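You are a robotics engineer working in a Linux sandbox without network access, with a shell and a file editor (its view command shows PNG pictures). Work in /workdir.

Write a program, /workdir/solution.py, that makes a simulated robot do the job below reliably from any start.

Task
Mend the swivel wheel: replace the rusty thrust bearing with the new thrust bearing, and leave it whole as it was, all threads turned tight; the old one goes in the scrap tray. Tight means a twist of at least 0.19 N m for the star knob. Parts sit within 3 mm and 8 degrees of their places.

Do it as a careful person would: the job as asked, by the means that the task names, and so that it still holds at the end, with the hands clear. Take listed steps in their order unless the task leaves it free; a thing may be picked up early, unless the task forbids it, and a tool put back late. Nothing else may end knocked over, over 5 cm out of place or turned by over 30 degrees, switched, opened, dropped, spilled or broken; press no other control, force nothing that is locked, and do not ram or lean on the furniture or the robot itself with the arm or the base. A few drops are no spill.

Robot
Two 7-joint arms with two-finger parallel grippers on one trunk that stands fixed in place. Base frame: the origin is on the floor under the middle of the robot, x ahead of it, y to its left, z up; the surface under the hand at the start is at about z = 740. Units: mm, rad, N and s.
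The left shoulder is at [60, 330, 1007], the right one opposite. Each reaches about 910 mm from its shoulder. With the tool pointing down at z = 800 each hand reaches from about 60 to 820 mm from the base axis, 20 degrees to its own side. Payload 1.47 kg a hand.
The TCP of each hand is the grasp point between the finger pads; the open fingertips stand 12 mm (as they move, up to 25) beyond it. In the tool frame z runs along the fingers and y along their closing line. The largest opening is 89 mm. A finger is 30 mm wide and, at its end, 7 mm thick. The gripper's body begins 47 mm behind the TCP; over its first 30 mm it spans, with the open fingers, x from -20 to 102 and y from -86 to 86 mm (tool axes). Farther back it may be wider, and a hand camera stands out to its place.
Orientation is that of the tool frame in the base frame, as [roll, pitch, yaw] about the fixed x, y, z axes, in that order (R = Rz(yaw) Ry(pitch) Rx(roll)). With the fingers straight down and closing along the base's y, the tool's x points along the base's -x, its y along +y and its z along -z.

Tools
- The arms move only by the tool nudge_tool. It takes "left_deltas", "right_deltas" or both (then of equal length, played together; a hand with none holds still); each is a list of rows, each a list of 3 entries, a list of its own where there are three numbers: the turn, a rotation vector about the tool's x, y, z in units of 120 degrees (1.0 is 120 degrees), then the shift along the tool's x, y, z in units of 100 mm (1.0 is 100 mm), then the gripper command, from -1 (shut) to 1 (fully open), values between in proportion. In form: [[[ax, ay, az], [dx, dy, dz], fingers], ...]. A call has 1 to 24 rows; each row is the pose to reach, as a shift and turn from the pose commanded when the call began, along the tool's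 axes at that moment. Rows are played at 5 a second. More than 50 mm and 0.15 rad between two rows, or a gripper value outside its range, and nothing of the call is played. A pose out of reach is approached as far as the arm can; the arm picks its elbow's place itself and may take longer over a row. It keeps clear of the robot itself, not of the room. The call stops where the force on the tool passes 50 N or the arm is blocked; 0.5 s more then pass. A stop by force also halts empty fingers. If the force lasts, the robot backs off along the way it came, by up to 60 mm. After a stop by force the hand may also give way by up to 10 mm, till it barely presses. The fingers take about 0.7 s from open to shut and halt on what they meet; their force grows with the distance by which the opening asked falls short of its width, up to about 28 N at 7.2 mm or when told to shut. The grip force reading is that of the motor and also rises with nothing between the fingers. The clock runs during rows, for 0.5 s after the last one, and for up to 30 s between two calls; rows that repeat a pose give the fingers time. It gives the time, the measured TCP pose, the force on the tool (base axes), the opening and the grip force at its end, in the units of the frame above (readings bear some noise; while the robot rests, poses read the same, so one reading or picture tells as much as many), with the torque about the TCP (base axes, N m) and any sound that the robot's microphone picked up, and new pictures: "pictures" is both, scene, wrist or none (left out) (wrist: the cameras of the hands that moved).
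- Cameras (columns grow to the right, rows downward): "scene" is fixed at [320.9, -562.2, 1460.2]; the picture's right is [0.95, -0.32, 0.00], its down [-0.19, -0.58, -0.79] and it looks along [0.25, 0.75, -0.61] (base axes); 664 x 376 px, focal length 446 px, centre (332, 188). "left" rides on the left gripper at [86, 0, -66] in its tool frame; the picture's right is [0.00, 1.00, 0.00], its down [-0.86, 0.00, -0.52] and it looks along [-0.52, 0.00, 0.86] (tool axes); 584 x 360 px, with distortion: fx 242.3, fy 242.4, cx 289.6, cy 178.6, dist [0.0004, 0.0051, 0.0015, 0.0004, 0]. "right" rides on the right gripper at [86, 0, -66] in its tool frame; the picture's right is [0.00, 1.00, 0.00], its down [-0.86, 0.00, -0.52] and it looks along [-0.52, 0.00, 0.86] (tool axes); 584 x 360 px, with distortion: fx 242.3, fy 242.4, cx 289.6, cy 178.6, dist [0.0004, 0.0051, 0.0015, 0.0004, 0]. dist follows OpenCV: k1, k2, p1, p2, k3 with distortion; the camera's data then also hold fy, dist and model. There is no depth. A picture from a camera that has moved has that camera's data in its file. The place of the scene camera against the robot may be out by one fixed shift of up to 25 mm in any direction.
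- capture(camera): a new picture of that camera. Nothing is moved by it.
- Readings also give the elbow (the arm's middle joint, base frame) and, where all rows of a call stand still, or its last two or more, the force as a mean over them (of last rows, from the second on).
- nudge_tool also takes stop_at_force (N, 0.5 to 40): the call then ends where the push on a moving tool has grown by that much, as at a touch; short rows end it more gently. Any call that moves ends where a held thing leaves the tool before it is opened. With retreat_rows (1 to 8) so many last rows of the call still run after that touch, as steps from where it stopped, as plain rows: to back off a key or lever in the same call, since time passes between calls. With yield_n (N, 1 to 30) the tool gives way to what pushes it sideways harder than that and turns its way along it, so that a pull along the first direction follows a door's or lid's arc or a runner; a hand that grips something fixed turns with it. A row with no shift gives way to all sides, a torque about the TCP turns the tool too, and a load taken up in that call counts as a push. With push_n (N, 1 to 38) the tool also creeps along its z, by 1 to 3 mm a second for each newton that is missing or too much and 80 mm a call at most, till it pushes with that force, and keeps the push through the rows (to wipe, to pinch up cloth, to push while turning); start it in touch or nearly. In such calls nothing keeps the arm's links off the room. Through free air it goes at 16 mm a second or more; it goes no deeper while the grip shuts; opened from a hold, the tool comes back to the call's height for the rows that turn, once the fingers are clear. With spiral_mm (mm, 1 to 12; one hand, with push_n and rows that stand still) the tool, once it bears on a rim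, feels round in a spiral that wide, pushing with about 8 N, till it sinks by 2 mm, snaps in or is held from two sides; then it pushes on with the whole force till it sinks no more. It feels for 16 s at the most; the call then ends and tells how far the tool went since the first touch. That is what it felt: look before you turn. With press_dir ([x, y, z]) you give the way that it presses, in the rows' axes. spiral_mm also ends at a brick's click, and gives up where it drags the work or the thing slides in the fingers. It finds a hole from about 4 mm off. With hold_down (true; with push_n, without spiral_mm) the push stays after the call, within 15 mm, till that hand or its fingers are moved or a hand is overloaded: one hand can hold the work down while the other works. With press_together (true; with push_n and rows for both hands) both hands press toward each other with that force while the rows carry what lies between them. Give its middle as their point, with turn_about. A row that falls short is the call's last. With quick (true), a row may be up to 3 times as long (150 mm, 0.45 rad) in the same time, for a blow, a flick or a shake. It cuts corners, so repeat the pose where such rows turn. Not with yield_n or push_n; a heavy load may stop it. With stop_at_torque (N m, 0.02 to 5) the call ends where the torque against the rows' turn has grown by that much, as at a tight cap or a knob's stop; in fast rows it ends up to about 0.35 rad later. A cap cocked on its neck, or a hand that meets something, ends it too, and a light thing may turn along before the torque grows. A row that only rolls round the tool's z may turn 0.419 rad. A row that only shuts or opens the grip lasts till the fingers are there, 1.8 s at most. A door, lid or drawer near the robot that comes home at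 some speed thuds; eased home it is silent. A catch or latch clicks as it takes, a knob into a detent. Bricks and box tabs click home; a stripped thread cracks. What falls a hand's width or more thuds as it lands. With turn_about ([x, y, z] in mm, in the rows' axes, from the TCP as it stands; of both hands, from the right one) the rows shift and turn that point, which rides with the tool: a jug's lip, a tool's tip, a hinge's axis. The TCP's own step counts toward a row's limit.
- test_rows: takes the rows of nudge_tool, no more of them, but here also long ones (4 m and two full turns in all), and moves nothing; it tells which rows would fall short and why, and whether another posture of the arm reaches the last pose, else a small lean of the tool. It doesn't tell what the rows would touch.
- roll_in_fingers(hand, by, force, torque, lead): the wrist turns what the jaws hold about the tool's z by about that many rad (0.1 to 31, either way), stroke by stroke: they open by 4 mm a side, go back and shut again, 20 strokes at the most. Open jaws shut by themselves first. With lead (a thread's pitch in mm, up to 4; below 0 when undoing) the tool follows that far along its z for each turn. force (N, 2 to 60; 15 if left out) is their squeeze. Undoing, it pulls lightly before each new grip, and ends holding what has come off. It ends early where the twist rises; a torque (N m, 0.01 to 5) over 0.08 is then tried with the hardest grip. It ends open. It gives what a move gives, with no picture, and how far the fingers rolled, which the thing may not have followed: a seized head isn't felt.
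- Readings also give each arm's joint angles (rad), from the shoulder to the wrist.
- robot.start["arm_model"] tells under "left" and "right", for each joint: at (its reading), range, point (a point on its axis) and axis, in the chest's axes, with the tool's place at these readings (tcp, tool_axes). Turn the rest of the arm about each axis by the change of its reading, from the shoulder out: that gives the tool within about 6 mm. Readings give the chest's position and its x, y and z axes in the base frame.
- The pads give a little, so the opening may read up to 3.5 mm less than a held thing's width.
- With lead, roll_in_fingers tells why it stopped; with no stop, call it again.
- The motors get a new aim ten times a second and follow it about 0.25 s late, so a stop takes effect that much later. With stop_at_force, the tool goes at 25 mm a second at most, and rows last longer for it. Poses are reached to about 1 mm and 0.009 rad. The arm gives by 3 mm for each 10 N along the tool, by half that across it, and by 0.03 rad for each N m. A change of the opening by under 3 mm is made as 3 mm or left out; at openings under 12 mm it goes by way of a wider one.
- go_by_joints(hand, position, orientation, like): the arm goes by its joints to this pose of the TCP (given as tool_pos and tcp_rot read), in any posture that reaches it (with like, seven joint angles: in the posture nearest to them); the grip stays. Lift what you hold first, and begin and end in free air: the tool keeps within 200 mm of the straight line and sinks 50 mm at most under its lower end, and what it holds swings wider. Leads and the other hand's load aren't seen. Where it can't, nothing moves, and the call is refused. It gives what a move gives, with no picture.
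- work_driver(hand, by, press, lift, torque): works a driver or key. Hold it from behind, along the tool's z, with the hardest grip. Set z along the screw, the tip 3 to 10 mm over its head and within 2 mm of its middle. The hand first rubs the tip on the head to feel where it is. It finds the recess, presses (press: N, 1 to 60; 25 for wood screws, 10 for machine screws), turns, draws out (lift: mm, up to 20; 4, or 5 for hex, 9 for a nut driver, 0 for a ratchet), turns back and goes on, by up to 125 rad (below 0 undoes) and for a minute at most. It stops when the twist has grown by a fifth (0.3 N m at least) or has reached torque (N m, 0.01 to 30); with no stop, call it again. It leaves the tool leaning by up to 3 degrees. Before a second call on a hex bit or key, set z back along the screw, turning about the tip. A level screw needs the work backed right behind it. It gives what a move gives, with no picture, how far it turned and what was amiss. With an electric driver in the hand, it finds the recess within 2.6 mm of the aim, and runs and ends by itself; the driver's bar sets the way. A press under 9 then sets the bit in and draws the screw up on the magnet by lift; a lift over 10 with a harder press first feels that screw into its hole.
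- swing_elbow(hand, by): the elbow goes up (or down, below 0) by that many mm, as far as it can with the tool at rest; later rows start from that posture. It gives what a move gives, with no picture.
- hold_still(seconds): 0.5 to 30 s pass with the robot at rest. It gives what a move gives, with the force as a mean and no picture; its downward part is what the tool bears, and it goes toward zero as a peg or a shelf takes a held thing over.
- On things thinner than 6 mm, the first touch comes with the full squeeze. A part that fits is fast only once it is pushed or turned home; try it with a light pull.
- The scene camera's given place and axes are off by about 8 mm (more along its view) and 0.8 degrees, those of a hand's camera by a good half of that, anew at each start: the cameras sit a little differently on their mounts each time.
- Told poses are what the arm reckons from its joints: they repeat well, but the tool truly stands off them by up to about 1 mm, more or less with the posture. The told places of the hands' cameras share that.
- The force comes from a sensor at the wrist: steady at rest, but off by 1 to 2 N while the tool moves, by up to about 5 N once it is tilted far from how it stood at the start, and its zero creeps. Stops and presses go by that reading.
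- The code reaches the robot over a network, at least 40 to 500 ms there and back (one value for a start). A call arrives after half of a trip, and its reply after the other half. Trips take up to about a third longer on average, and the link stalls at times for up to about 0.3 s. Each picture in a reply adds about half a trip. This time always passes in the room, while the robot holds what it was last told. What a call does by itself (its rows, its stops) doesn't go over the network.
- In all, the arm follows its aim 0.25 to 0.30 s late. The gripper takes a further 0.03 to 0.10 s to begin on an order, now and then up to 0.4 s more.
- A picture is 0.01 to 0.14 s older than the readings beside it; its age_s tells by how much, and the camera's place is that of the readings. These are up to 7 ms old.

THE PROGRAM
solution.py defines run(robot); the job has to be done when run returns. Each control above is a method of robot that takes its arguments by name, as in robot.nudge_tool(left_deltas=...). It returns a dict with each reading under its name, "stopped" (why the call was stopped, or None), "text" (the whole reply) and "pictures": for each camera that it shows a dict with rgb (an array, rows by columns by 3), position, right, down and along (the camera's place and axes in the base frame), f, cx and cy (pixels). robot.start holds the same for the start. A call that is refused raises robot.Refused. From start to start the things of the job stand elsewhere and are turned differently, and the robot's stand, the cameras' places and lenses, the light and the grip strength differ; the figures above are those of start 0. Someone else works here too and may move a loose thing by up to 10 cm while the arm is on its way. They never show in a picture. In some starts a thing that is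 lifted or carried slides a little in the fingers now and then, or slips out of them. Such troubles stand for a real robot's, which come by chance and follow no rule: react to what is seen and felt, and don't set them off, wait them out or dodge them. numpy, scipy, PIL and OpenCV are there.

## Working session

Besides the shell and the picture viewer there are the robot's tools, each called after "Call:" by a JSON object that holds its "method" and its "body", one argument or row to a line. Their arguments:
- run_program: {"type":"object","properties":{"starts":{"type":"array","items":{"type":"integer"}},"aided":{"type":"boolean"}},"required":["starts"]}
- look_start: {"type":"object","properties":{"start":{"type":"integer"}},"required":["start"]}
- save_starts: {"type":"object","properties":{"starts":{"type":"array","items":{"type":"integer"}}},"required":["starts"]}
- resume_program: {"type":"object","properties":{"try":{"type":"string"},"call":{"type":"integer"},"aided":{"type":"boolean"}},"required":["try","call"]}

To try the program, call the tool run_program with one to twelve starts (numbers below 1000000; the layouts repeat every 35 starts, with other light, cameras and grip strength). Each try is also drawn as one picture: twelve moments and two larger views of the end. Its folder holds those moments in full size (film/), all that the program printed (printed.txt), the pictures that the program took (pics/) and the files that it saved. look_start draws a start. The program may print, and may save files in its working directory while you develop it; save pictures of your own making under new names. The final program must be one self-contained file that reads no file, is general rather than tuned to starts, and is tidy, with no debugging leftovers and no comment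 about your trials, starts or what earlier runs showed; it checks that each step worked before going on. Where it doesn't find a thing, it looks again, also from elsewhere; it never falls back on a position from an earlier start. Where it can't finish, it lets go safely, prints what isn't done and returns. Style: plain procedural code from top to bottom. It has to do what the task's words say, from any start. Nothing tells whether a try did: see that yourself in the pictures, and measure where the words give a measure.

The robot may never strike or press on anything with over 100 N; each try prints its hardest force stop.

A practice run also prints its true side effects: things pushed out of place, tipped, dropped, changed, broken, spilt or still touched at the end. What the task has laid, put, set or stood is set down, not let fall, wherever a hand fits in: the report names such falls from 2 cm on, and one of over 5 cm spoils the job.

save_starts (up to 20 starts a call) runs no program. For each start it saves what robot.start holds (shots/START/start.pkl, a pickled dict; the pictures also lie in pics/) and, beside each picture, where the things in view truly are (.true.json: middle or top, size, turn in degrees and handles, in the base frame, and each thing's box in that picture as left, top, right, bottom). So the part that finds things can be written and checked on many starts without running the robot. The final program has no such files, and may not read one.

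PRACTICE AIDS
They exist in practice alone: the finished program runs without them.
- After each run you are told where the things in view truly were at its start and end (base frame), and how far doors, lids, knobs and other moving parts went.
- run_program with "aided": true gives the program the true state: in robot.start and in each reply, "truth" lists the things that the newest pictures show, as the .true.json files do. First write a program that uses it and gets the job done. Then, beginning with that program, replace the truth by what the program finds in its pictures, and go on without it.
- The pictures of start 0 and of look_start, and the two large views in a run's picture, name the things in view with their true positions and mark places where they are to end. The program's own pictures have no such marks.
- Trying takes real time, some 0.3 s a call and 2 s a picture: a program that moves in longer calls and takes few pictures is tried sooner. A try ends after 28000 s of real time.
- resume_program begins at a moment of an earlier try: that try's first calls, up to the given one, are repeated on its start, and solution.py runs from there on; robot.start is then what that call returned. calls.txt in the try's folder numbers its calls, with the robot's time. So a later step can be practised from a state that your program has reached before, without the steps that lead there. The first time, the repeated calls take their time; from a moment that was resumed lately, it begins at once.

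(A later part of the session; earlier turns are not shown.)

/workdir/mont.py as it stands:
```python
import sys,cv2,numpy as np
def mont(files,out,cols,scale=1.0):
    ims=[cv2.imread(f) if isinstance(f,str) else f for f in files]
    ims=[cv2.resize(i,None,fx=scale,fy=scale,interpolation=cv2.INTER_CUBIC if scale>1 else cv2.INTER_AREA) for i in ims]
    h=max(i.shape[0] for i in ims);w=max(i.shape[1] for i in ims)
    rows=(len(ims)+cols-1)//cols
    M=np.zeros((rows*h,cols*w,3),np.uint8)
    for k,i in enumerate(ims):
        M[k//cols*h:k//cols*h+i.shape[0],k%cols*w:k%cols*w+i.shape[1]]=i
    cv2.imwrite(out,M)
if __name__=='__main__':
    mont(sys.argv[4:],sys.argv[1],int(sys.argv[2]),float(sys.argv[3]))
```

```bash
cd /workdir
python3 - <<'E'
import pickle,numpy as np,cv2
from scipy.spatial.transform import Rotation as Rot
np.set_printoptions(precision=2,suppress=True,linewidth=200)
for st,h in [(2,'left'),(6,'right')]:
  L=pickle.load(open(f'runs/010_start{st}/log.pkl','rb'))
  for s in L[:11]:
    p=np.array(s[h+'_tool_pos']);R=Rot.from_euler('xyz',s[h+'_tcp_rot']).as_matrix();c=s['pictures'][h]
    C=np.array([c['right'],c['down'],c['along']]).T
    N=np.array([[0,1,0],[-0.8558,0,-0.5173],[-0.5173,0,0.8558]]).T
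    print(h[0],p,(R.T@(c['position']-p)).round(1),np.degrees(Rot.from_matrix(R.T@C@N.T).as_rotvec()),np.array(s[h+'_joint angles']))
E
grep -o "'text': '[^']*'" runs/010_start2/printed.txt
```

```text
l [ 351.7  170.8 1195. ] [ 87.1  -0.6 -64.6] [-0.02  0.01 -0.02] [ 0.95 -0.42 -0.31  1.76 -0.13  1.78 -2.5 ]
'text': 'left hand would fall short: row 2 (row 2: the arm is stretched; short by 264.0 mm and 0.0 rad; no clear posture reaches the last pose from here)'
'text': 'every row is in reach'Traceback (most recent call last):
  File "<stdin>", line 7, in <module>
KeyError: 'left_tool_pos'
```

```bash
cd /workdir
python3 - <<'E'
import json,re,numpy as np,glob
from scipy.spatial.transform import Rotation as Rot
np.set_printoptions(precision=2,suppress=True,linewidth=200)
N=np.array([[0,1,0],[-0.8558,0,-0.5173],[-0.5173,0,0.8558]]).T
for run in ['003_start0','005_start0']:
  P=[(np.array(eval(m[0])),np.array(eval(m[1]))) for m in re.findall(r'left (\[[^]]*\]) (\[[^]]*\])',open(f'runs/{run}/printed.txt').read())]
  for f in sorted(glob.glob(f'runs/{run}/pics/*left.json'))[1:10]:
    c=json.load(open(f)); C=np.array([c['right'],c['down'],c['along']]).T
    best=None
    for p,e in P:
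        R=Rot.from_euler('xyz',e).as_matrix(); t=R.T@(c['position']-p); w=np.degrees(Rot.from_matrix(R.T@C@N.T).as_rotvec())
        k=np.linalg.norm(t-[86.3,-0.8,-64.4])+5*np.linalg.norm(w)
        if best is None or k<best[0]: best=(k,p,e,t,w)
    print(*best[1:])
E
```

```text
[ 515.4  100.  1039.3] [ 3.14 -0.    3.14] [ 86.33  -1.15 -64.53] [ 0.05 -0.06 -0.08]
[575.4  99.7 990.8] [-3.14 -0.    3.14] [ 86.13  -1.09 -64.73] [-0.05 -0.01 -0.02]
[574.1 101.5 954.5] [-3.14  0.   -3.14] [ 86.   -0.7 -64.6] [-0.04  0.02 -0.01]
[505.   99.2 929.8] [3.14 0.7  3.14] [ 87.35  -0.86 -64.58] [-0.01 -0.01 -0.06]
[505.4 100.8 880.8] [ 3.14  0.7  -3.14] [ 87.28  -0.72 -64.52] [ 0.01 -0.01 -0.01]
[ 546.9  148.6 1017.5] [-3.13  0.    2.07] [ 85.69  -0.36 -64.57] [-0.06 -0.04 -0.01]
[575.  264.7 900.3] [3.14 0.   3.14] [ 85.9   -0.91 -64.5 ] [-0.02 -0.02 -0.05]
[594.1 263.9 830.5] [ 3.14  0.   -3.14] [ 86.11  -0.67 -64.5 ] [ 0.01  0.03 -0.02]
[594.2 263.8 789.8] [-3.14 -0.    3.14] [ 86.23  -0.71 -64.63] [ 0.06 -0.06 -0.03]
[574.7 100.6 984.9] [3.14 0.01 2.49] [ 85.65  -0.45 -64.2 ] [-0.   -0.02  0.01]
[ 574.5  100.7 1004.6] [3.14 0.01 2.49] [ 85.79  -0.43 -64.6 ] [ 0.01 -0.02 -0.02]
[ 575.2  100.9 1019.9] [-3.14 -0.    3.14] [ 86.03  -0.94 -64.23] [ 0.01 -0.06 -0.06]
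[530.2 349.6 794.7] [-3.14 -0.    3.14] [ 86.03  -0.87 -64.53] [ 0.01 -0.05  0.  ]
[529.9 350.5 849.7] [-3.14 -0.   -3.14] [ 86.47  -1.14 -64.71] [ 0.11 -0.02  0.06]
[ 573.9  101.  1000.1] [-3.14 -0.    3.14] [ 85.96  -0.65 -64.51] [-0.01 -0.01 -0.07]
[575.6  99.  947. ] [-3.14  0.    3.14] [ 86.    -0.35 -64.1 ] [-0.03  0.04 -0.06]
[575.4  99.2 946.9] [-3.14  0.    3.14] [ 86.2   -0.92 -64.4 ] [ 0.02  0.02 -0.04]
[574.7  99.3 989. ] [-3.14 -0.    3.14] [ 85.96  -1.02 -64.71] [ 0.09 -0.02 -0.04]
```

```bash
cd /workdir; cat > vis.py <<'E'
import cv2
import numpy as np
from scipy.spatial.transform import Rotation

UP = np.array([0.0, 0.0, 1.0])


def unit(v):
    return v / np.maximum(np.linalg.norm(v, axis=-1, keepdims=True), 1e-9)


def turn(axis, angle):
    return Rotation.from_rotvec(np.asarray(axis, float) * angle).as_matrix()


# ---------------------------------------------------------------- shapes


def solid_edges(levels, closed, smooth):
    """Sample the edges of a solid given as a pile of outlines (levels x corners x 3)."""
    ahead = np.roll(levels, -1, axis=1)
    normals = unit(np.cross(ahead - levels + np.roll(ahead - levels, -1, axis=0),
                            np.roll(levels + ahead, -1, axis=0) - levels - ahead))
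    above, below = normals.copy(), np.roll(normals, 1, axis=0)
    if not closed:
        above[-1], below[0] = UP, -UP
    lines = [(levels[i, j], ahead[i, j], above[i, j], below[i, j], True)
             for i in range(len(levels)) for j in range(levels.shape[1])]
    lines += [(levels[i, j], levels[i + 1, j], normals[i, j], normals[i, j - 1], not smooth)
              for i in range(len(levels) - 1) for j in range(levels.shape[1])]
    samples = []
    for a, b, left, right, sharp in lines:
        count = max(1, int(round(np.linalg.norm(b - a) / 2.5)))
        for share in (np.arange(count) + 0.5) / count:
            samples.append([*(a + share * (b - a)), *unit(b - a), *left, *right, sharp and left @ right < 0.5])
    return np.array(samples)


def round_solid(profile, hole=0.0, lobes=0.0):
    """A solid of revolution from (radius, height) pairs; lobes gives it five bulges."""
    count = 60 if lobes else 40
    angles = np.arange(count) * 2 * np.pi / count
    rings = list(profile) + ([(hole, profile[-1][1]), (hole, profile[0][1])] if hole else [])
    levels = []
    for radius, height in rings:
        reach = radius + lobes * np.cos(5 * angles)
        levels.append(np.stack([reach * np.cos(angles), reach * np.sin(angles), np.full(count, height)], 1))
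    levels = np.array(levels)
    return {"corners": levels[:len(profile)].reshape(-1, 3), "edges": solid_edges(levels, bool(hole), True),
            "profile": np.array(profile), "hole": hole, "lobes": lobes}


def box_solid(xs, ys, zs):
    (x0, x1), (y0, y1) = sorted(xs), sorted(ys)
    levels = np.array([[(x0, y0, z), (x1, y0, z), (x1, y1, z), (x0, y1, z)] for z in sorted(zs)], float)
    return {"corners": levels.reshape(-1, 3), "edges": solid_edges(levels, False, False)}


def inside(solids, points, margin):
    """Which points lie deeper than margin in any of the solids."""
    hit = np.zeros(points.shape[:-1], bool)
    x, y, z = points[..., 0], points[..., 1], points[..., 2]
    for solid in solids:
        low, high = solid["corners"].min(0) + margin, solid["corners"].max(0) - margin
        within = (z > low[2]) & (z < high[2])
        if "profile" in solid:
            radius = np.hypot(x, y)
            reach = np.interp(z, solid["profile"][:, 1], solid["profile"][:, 0]) - margin
            if solid["lobes"]:
                reach = reach + solid["lobes"] * np.cos(5 * np.arctan2(y, x))
            hit |= within & (radius < reach) & (radius > (solid["hole"] + margin if solid["hole"] else -1))
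        else:
            hit |= within & (x > low[0]) & (x < high[0]) & (y > low[1]) & (y < high[1])
    return hit


def shape(solids, colour, creases=False):
    """Join solids to one shape; creases says that its inner edges show in a picture."""
    edges = [solid["edges"][~inside([other for other in solids if other is not solid], solid["edges"][:, :3], -0.1)]
             for solid in solids]
    return {"solids": solids, "edges": np.vstack(edges), "colour": colour, "creases": creases,
            "corners": np.vstack([solid["corners"] for solid in solids])}


def tip_reach(opening):
    """How far the fingertips stand beyond the TCP."""
    return float(np.interp(opening, [0, 27, 36, 45, 53, 67, 89], [24.5, 24.8, 24.3, 23.6, 22.4, 19.4, 12.2]))


# ---------------------------------------------------------------- pictures


def step_up(values, low, high):
    return np.clip((values - low) / (high - low), 0, 1).astype(np.float32)


def make_view(picture, axes, place):
    """A picture with its camera pose and its colour classes, judged against the wood in it."""
    rgb = cv2.GaussianBlur(picture["rgb"].astype(np.float32), (0, 0), 0.7)
    logs = np.log(cv2.GaussianBlur(rgb, (0, 0), 0.7) + 6)
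    light, cool, red = logs.mean(2), logs[..., 2] - logs[..., 0], logs[..., 0] - logs[..., 1]
    wood = (cool < -0.3) & (cool > -1.1) & (light > np.log(50))
    if wood.mean() < 0.05:
        wood = light > np.median(light)
    light, cool, red = (m - np.median(m[wood]) for m in (light, cool, red))
    blue = step_up(cool, 0.95, 1.25)
    dark = step_up(-light, 0.7, 1.1) * step_up(cool, 0.1, 0.3) * (1 - blue)
    colours = {"blue": blue, "dark": dark,
               "grey": step_up(cool, 0.18, 0.33) * (1 - blue) * step_up(light, -1.3, -0.9),
               "rust": step_up(red, 0.3, 0.5),
               "yellow": step_up(-cool - red, 0.55, 0.9) * step_up(-red, -0.4, -0.25)}
    return {"rgb": rgb, "colours": colours, "axes": axes, "place": place,
            "focal": np.array([picture["f"], picture.get("fy", picture["f"])]),
            "centre": np.array([picture["cx"], picture["cy"]]) - 0.5,
            "dist": np.array(picture.get("dist", np.zeros(5)), float),
            "free": np.ones(rgb.shape[:2], np.float32)}


def project(view, points):
    local = (points - view["place"]) @ view["axes"]
    depth = np.maximum(local[..., 2], 1.0)
    x, y = np.clip(local[..., 0] / depth, -3, 3), np.clip(local[..., 1] / depth, -3, 3)
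    k1, k2, p1, p2, k3 = view["dist"]
    r2 = x * x + y * y
    radial = 1 + r2 * (k1 + r2 * (k2 + r2 * k3))
    bent = np.stack([x * radial + 2 * p1 * x * y + p2 * (r2 + 2 * x * x),
                     y * radial + p1 * (r2 + 2 * y * y) + 2 * p2 * x * y], -1)
    return bent * view["focal"] + view["centre"]


def on_level(view, pixels, height):
    """Where the lines of sight through these pixels meet a level plane."""
    flat = (np.asarray(pixels, float).reshape(-1, 1, 2) - view["centre"]) / view["focal"]
    flat = cv2.undistortPoints(flat, np.eye(3), view["dist"]).reshape(-1, 2)
    rays = np.c_[flat, np.ones(len(flat))] @ view["axes"].T
    return view["place"] + rays * ((height - view["place"][2]) / np.minimum(rays[:, 2:], -1e-3))


def sample(image, pixels, outside=0.0):
    grid = np.ascontiguousarray(pixels.reshape(len(pixels), -1, 2), np.float32)
    values = cv2.remap(image, grid, None, cv2.INTER_LINEAR, borderMode=cv2.BORDER_CONSTANT, borderValue=outside)
    return values.reshape(pixels.shape[:-1] + image.shape[2:])


def silhouette(view, solids, rotation, origin):
    mask = np.zeros(view["free"].shape, np.uint8)
    for solid in solids:
        pixels = project(view, solid["corners"] @ rotation.T + origin)
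        cv2.fillConvexPoly(mask, cv2.convexHull(np.round(pixels * 8).astype(np.int32)), 1, shift=3)
    return mask


def visible_edges(view, model, rotation, origin):
    """The model's edge points that the camera sees, with their pixels and outward normals."""
    eye = (view["place"] - origin) @ rotation
    edges = model["edges"]
    sight = unit(eye - edges[:, :3])
    left, right = (edges[:, 6:9] * sight).sum(1) > 0, (edges[:, 9:12] * sight).sum(1) > 0
    keep = (left != right) | (left & right & (edges[:, 12] > 0) & model["creases"])
    edges, sight = edges[keep], sight[keep]
    steps = np.arange(1.0, 70.0, 2.0)
    if not model["creases"]:
        steps = np.r_[steps, -steps]
    edges = edges[~inside(model["solids"], edges[:, None, :3] + steps[:, None] * sight[:, None], 0.3).any(1)]
    points = edges[:, :3] @ rotation.T + origin
    pixels = project(view, points)
    along = project(view, points + edges[:, 3:6] @ rotation.T) - pixels
    normals = unit(along)[:, ::-1] * [1, -1]
    outward = project(view, points + (edges[:, 6:9] + edges[:, 9:12]) @ rotation.T) - pixels
    normals *= np.where((normals * outward).sum(1) < 0, -1, 1)[:, None]
    keep = sample(view["free"], pixels) > 0.99 if len(pixels) else np.zeros(0, bool)
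    return points[keep], pixels[keep], normals[keep]


def find_edges(view, model, pixels, normals, span):
    """Look along each normal for the picture's edge: its offset in pixels, and how clear it is."""
    offsets = np.arange(-span - 1.0, span + 1.01, 0.5)
    line = pixels[:, None] + offsets[:, None] * normals[:, None]
    side = normals[:, None, ::-1] * [1, -1]
    tone = (sample(view["rgb"], line) + sample(view["rgb"], line + side) + sample(view["rgb"], line - side)) / 3
    slope = np.linalg.norm(tone[:, 2:] - tone[:, :-2], axis=2) / (tone.mean(axis=(1, 2))[:, None] + 25)
    line, offsets = line[:, 1:-1], offsets[1:-1]
    worth = slope * np.exp(-0.5 * (offsets / span) ** 2)
    if not model["creases"]:
        colour = view["colours"][model["colour"]]
        worth *= np.clip(sample(colour, line - 2.5 * normals[:, None]) - sample(colour, line + 2.5 * normals[:, None]), 0, 0.5) * 2
    worth = worth[:, 1:-1] * (slope[:, 1:-1] >= slope[:, :-2]) * (slope[:, 1:-1] >= slope[:, 2:])
    rows, best = np.arange(len(pixels)), worth.argmax(1) + 1
    before, peak, after = slope[rows, best - 1], slope[rows, best], slope[rows, best + 1]
    shift = np.clip(0.5 * (before - after) / np.minimum(before - 2 * peak + after, -1e-6), -0.5, 0.5)
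    return offsets[best] + 0.5 * shift, step_up(worth.max(1), 0.02, 0.12)


def fit(views, model, rotation, origin, freedom, spans=(6, 4, 3, 2, 2), pivot=None):
    """Move a model till its edges lie on the pictures' edges.

    freedom holds one column for each way it may move: a shift (mm) and a turn (rad) of the size expected.
    Returns the pose and the share of its edges that were found.
    """
    moved, share = np.zeros(freedom.shape[1]), 0.0
    for span in spans:
        about = origin if pivot is None else pivot
        slopes, gaps, weights = [], [], []
        for view in views:
            points, pixels, normals = visible_edges(view, model, rotation, origin)
            if len(points) < 8:
                continue
            gap, weight = find_edges(view, model, pixels, normals, span)
            pull = np.stack([((project(view, points + 0.1 * axis) - pixels) * normals).sum(1) / 0.1 for axis in np.eye(3)], 1)
            slopes.append(np.c_[pull, np.cross(points - about, pull)] @ freedom)
            gaps.append(gap)
            weights.append(weight)
        if not slopes:
            return rotation, origin, 0.0
        slopes, gaps, weights = np.vstack(slopes), np.concatenate(gaps), np.concatenate(weights)
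        change = np.zeros(len(moved))
        for scale in np.geomspace(span, max(0.5, span / 4), 5):
            robust = weights / (1 + ((gaps - slopes @ change) / scale) ** 2) ** 2
            change = np.linalg.solve((slopes.T * robust) @ slopes + np.eye(len(moved)), slopes.T @ (robust * gaps) - moved)
        moved += change
        twist = freedom @ change
        spin = turn(twist[3:], 1.0)
        rotation, origin = spin @ rotation, about + spin @ (origin - about) + twist[:3]
        share = float(np.mean(weights * np.exp(-0.5 * (gaps - slopes @ change) ** 2 / 0.8 ** 2)))
    return rotation, origin, share


def ways(shifts, turns, axes=np.eye(3)):
    """Freedom for fit: shifts along and turns about the given axes."""
    return np.kron(np.eye(2), axes) * np.r_[shifts, turns]
E
cat > dev.py <<'E'
from vis import *
import pickle,json
np.set_printoptions(precision=2,suppress=True,linewidth=200)
MP=np.array([86.,0,-66]); MR=np.array([[0,1,0],[-0.8558,0,-0.5173],[-0.5173,0,0.8558]]).T
MR=Rotation.from_matrix(MR).as_matrix()
def cam(c): return Rotation.from_matrix(np.array([c['right'],c['down'],c['along']]).T).as_matrix(),np.array(c['position'],float)
def toolof(c):
    C,p=cam(c); R=C@MR.T; return R,p-R@MP
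def loadpic(f):
    c=json.load(open(f+'.json')); c['rgb']=cv2.imread(f+'.png')[...,::-1].copy(); return c
def draw(view,items,k=4,pad=15,gamma=0.7,size=None):
    px=[visible_edges(view,m,R,t)[1] for m,R,t in items]
    a=np.vstack(px+[project(view,t[None]) for m,R,t in items])
    H,W=view['free'].shape
    x0,y0=np.clip(a.min(0)-pad,0,[W-20,H-20]).astype(int); x1,y1=np.clip(a.max(0)+pad,[x0+10,y0+10],[W,H]).astype(int)
    if size: k=size/max(x1-x0,y1-y0)
    im=(255*(view['rgb'][y0:y1,x0:x1,::-1]/255)**gamma).astype(np.uint8)
    im=cv2.resize(im,None,fx=k,fy=k,interpolation=cv2.INTER_CUBIC)
    for p in px:
        for u,v in p: cv2.circle(im,(int((u-x0+.5)*k),int((v-y0+.5)*k)),1,(0,255,0),-1)
    return im
from mont import mont
E
cat > t1.py <<'E'
from dev import *
def fingers(w,hw=15,t1=7,t2=9,l1=20,l=52,dz=0,dy=0):
    z=tip_reach(w)+dz; S=[]
    for s in (-1,1):
        y=w/2+dy
        S+=[box_solid((-hw,hw),(s*y,s*(y+t1)),(z-l1,z)),box_solid((-hw,hw),(s*y,s*(y+t2)),(z-l,z-l1))]
    return shape(S,'dark')
if __name__=='__main__':
  L=pickle.load(open('runs/010_start2/log.pkl','rb'))
  ims=[]
  for r,w in ((L[10],88.7),(L[12],44)):
    c=r['pictures']['left']; v=make_view(c,MR,MP); m=fingers(w)
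    R,t,s=fit([v],m,np.eye(3),np.zeros(3),ways([3]*3,[.005]*3),(14,10,6,4,3,2,2),MP)
    print(t,np.degrees(Rotation.from_matrix(R).as_rotvec()),s)
    ims.append(draw(v,[(m,R,t)],4,30,0.5))
  mont(ims,'v/a.png',1)
E
python3 t1.py
```

```text
[-2.21  0.22  0.29] [-0.01 -0.03 -0.01] 0.16905099916915986
[1.81 0.37 2.78] [ 0.01  0.05 -0.01] 0.13396058366429078
```

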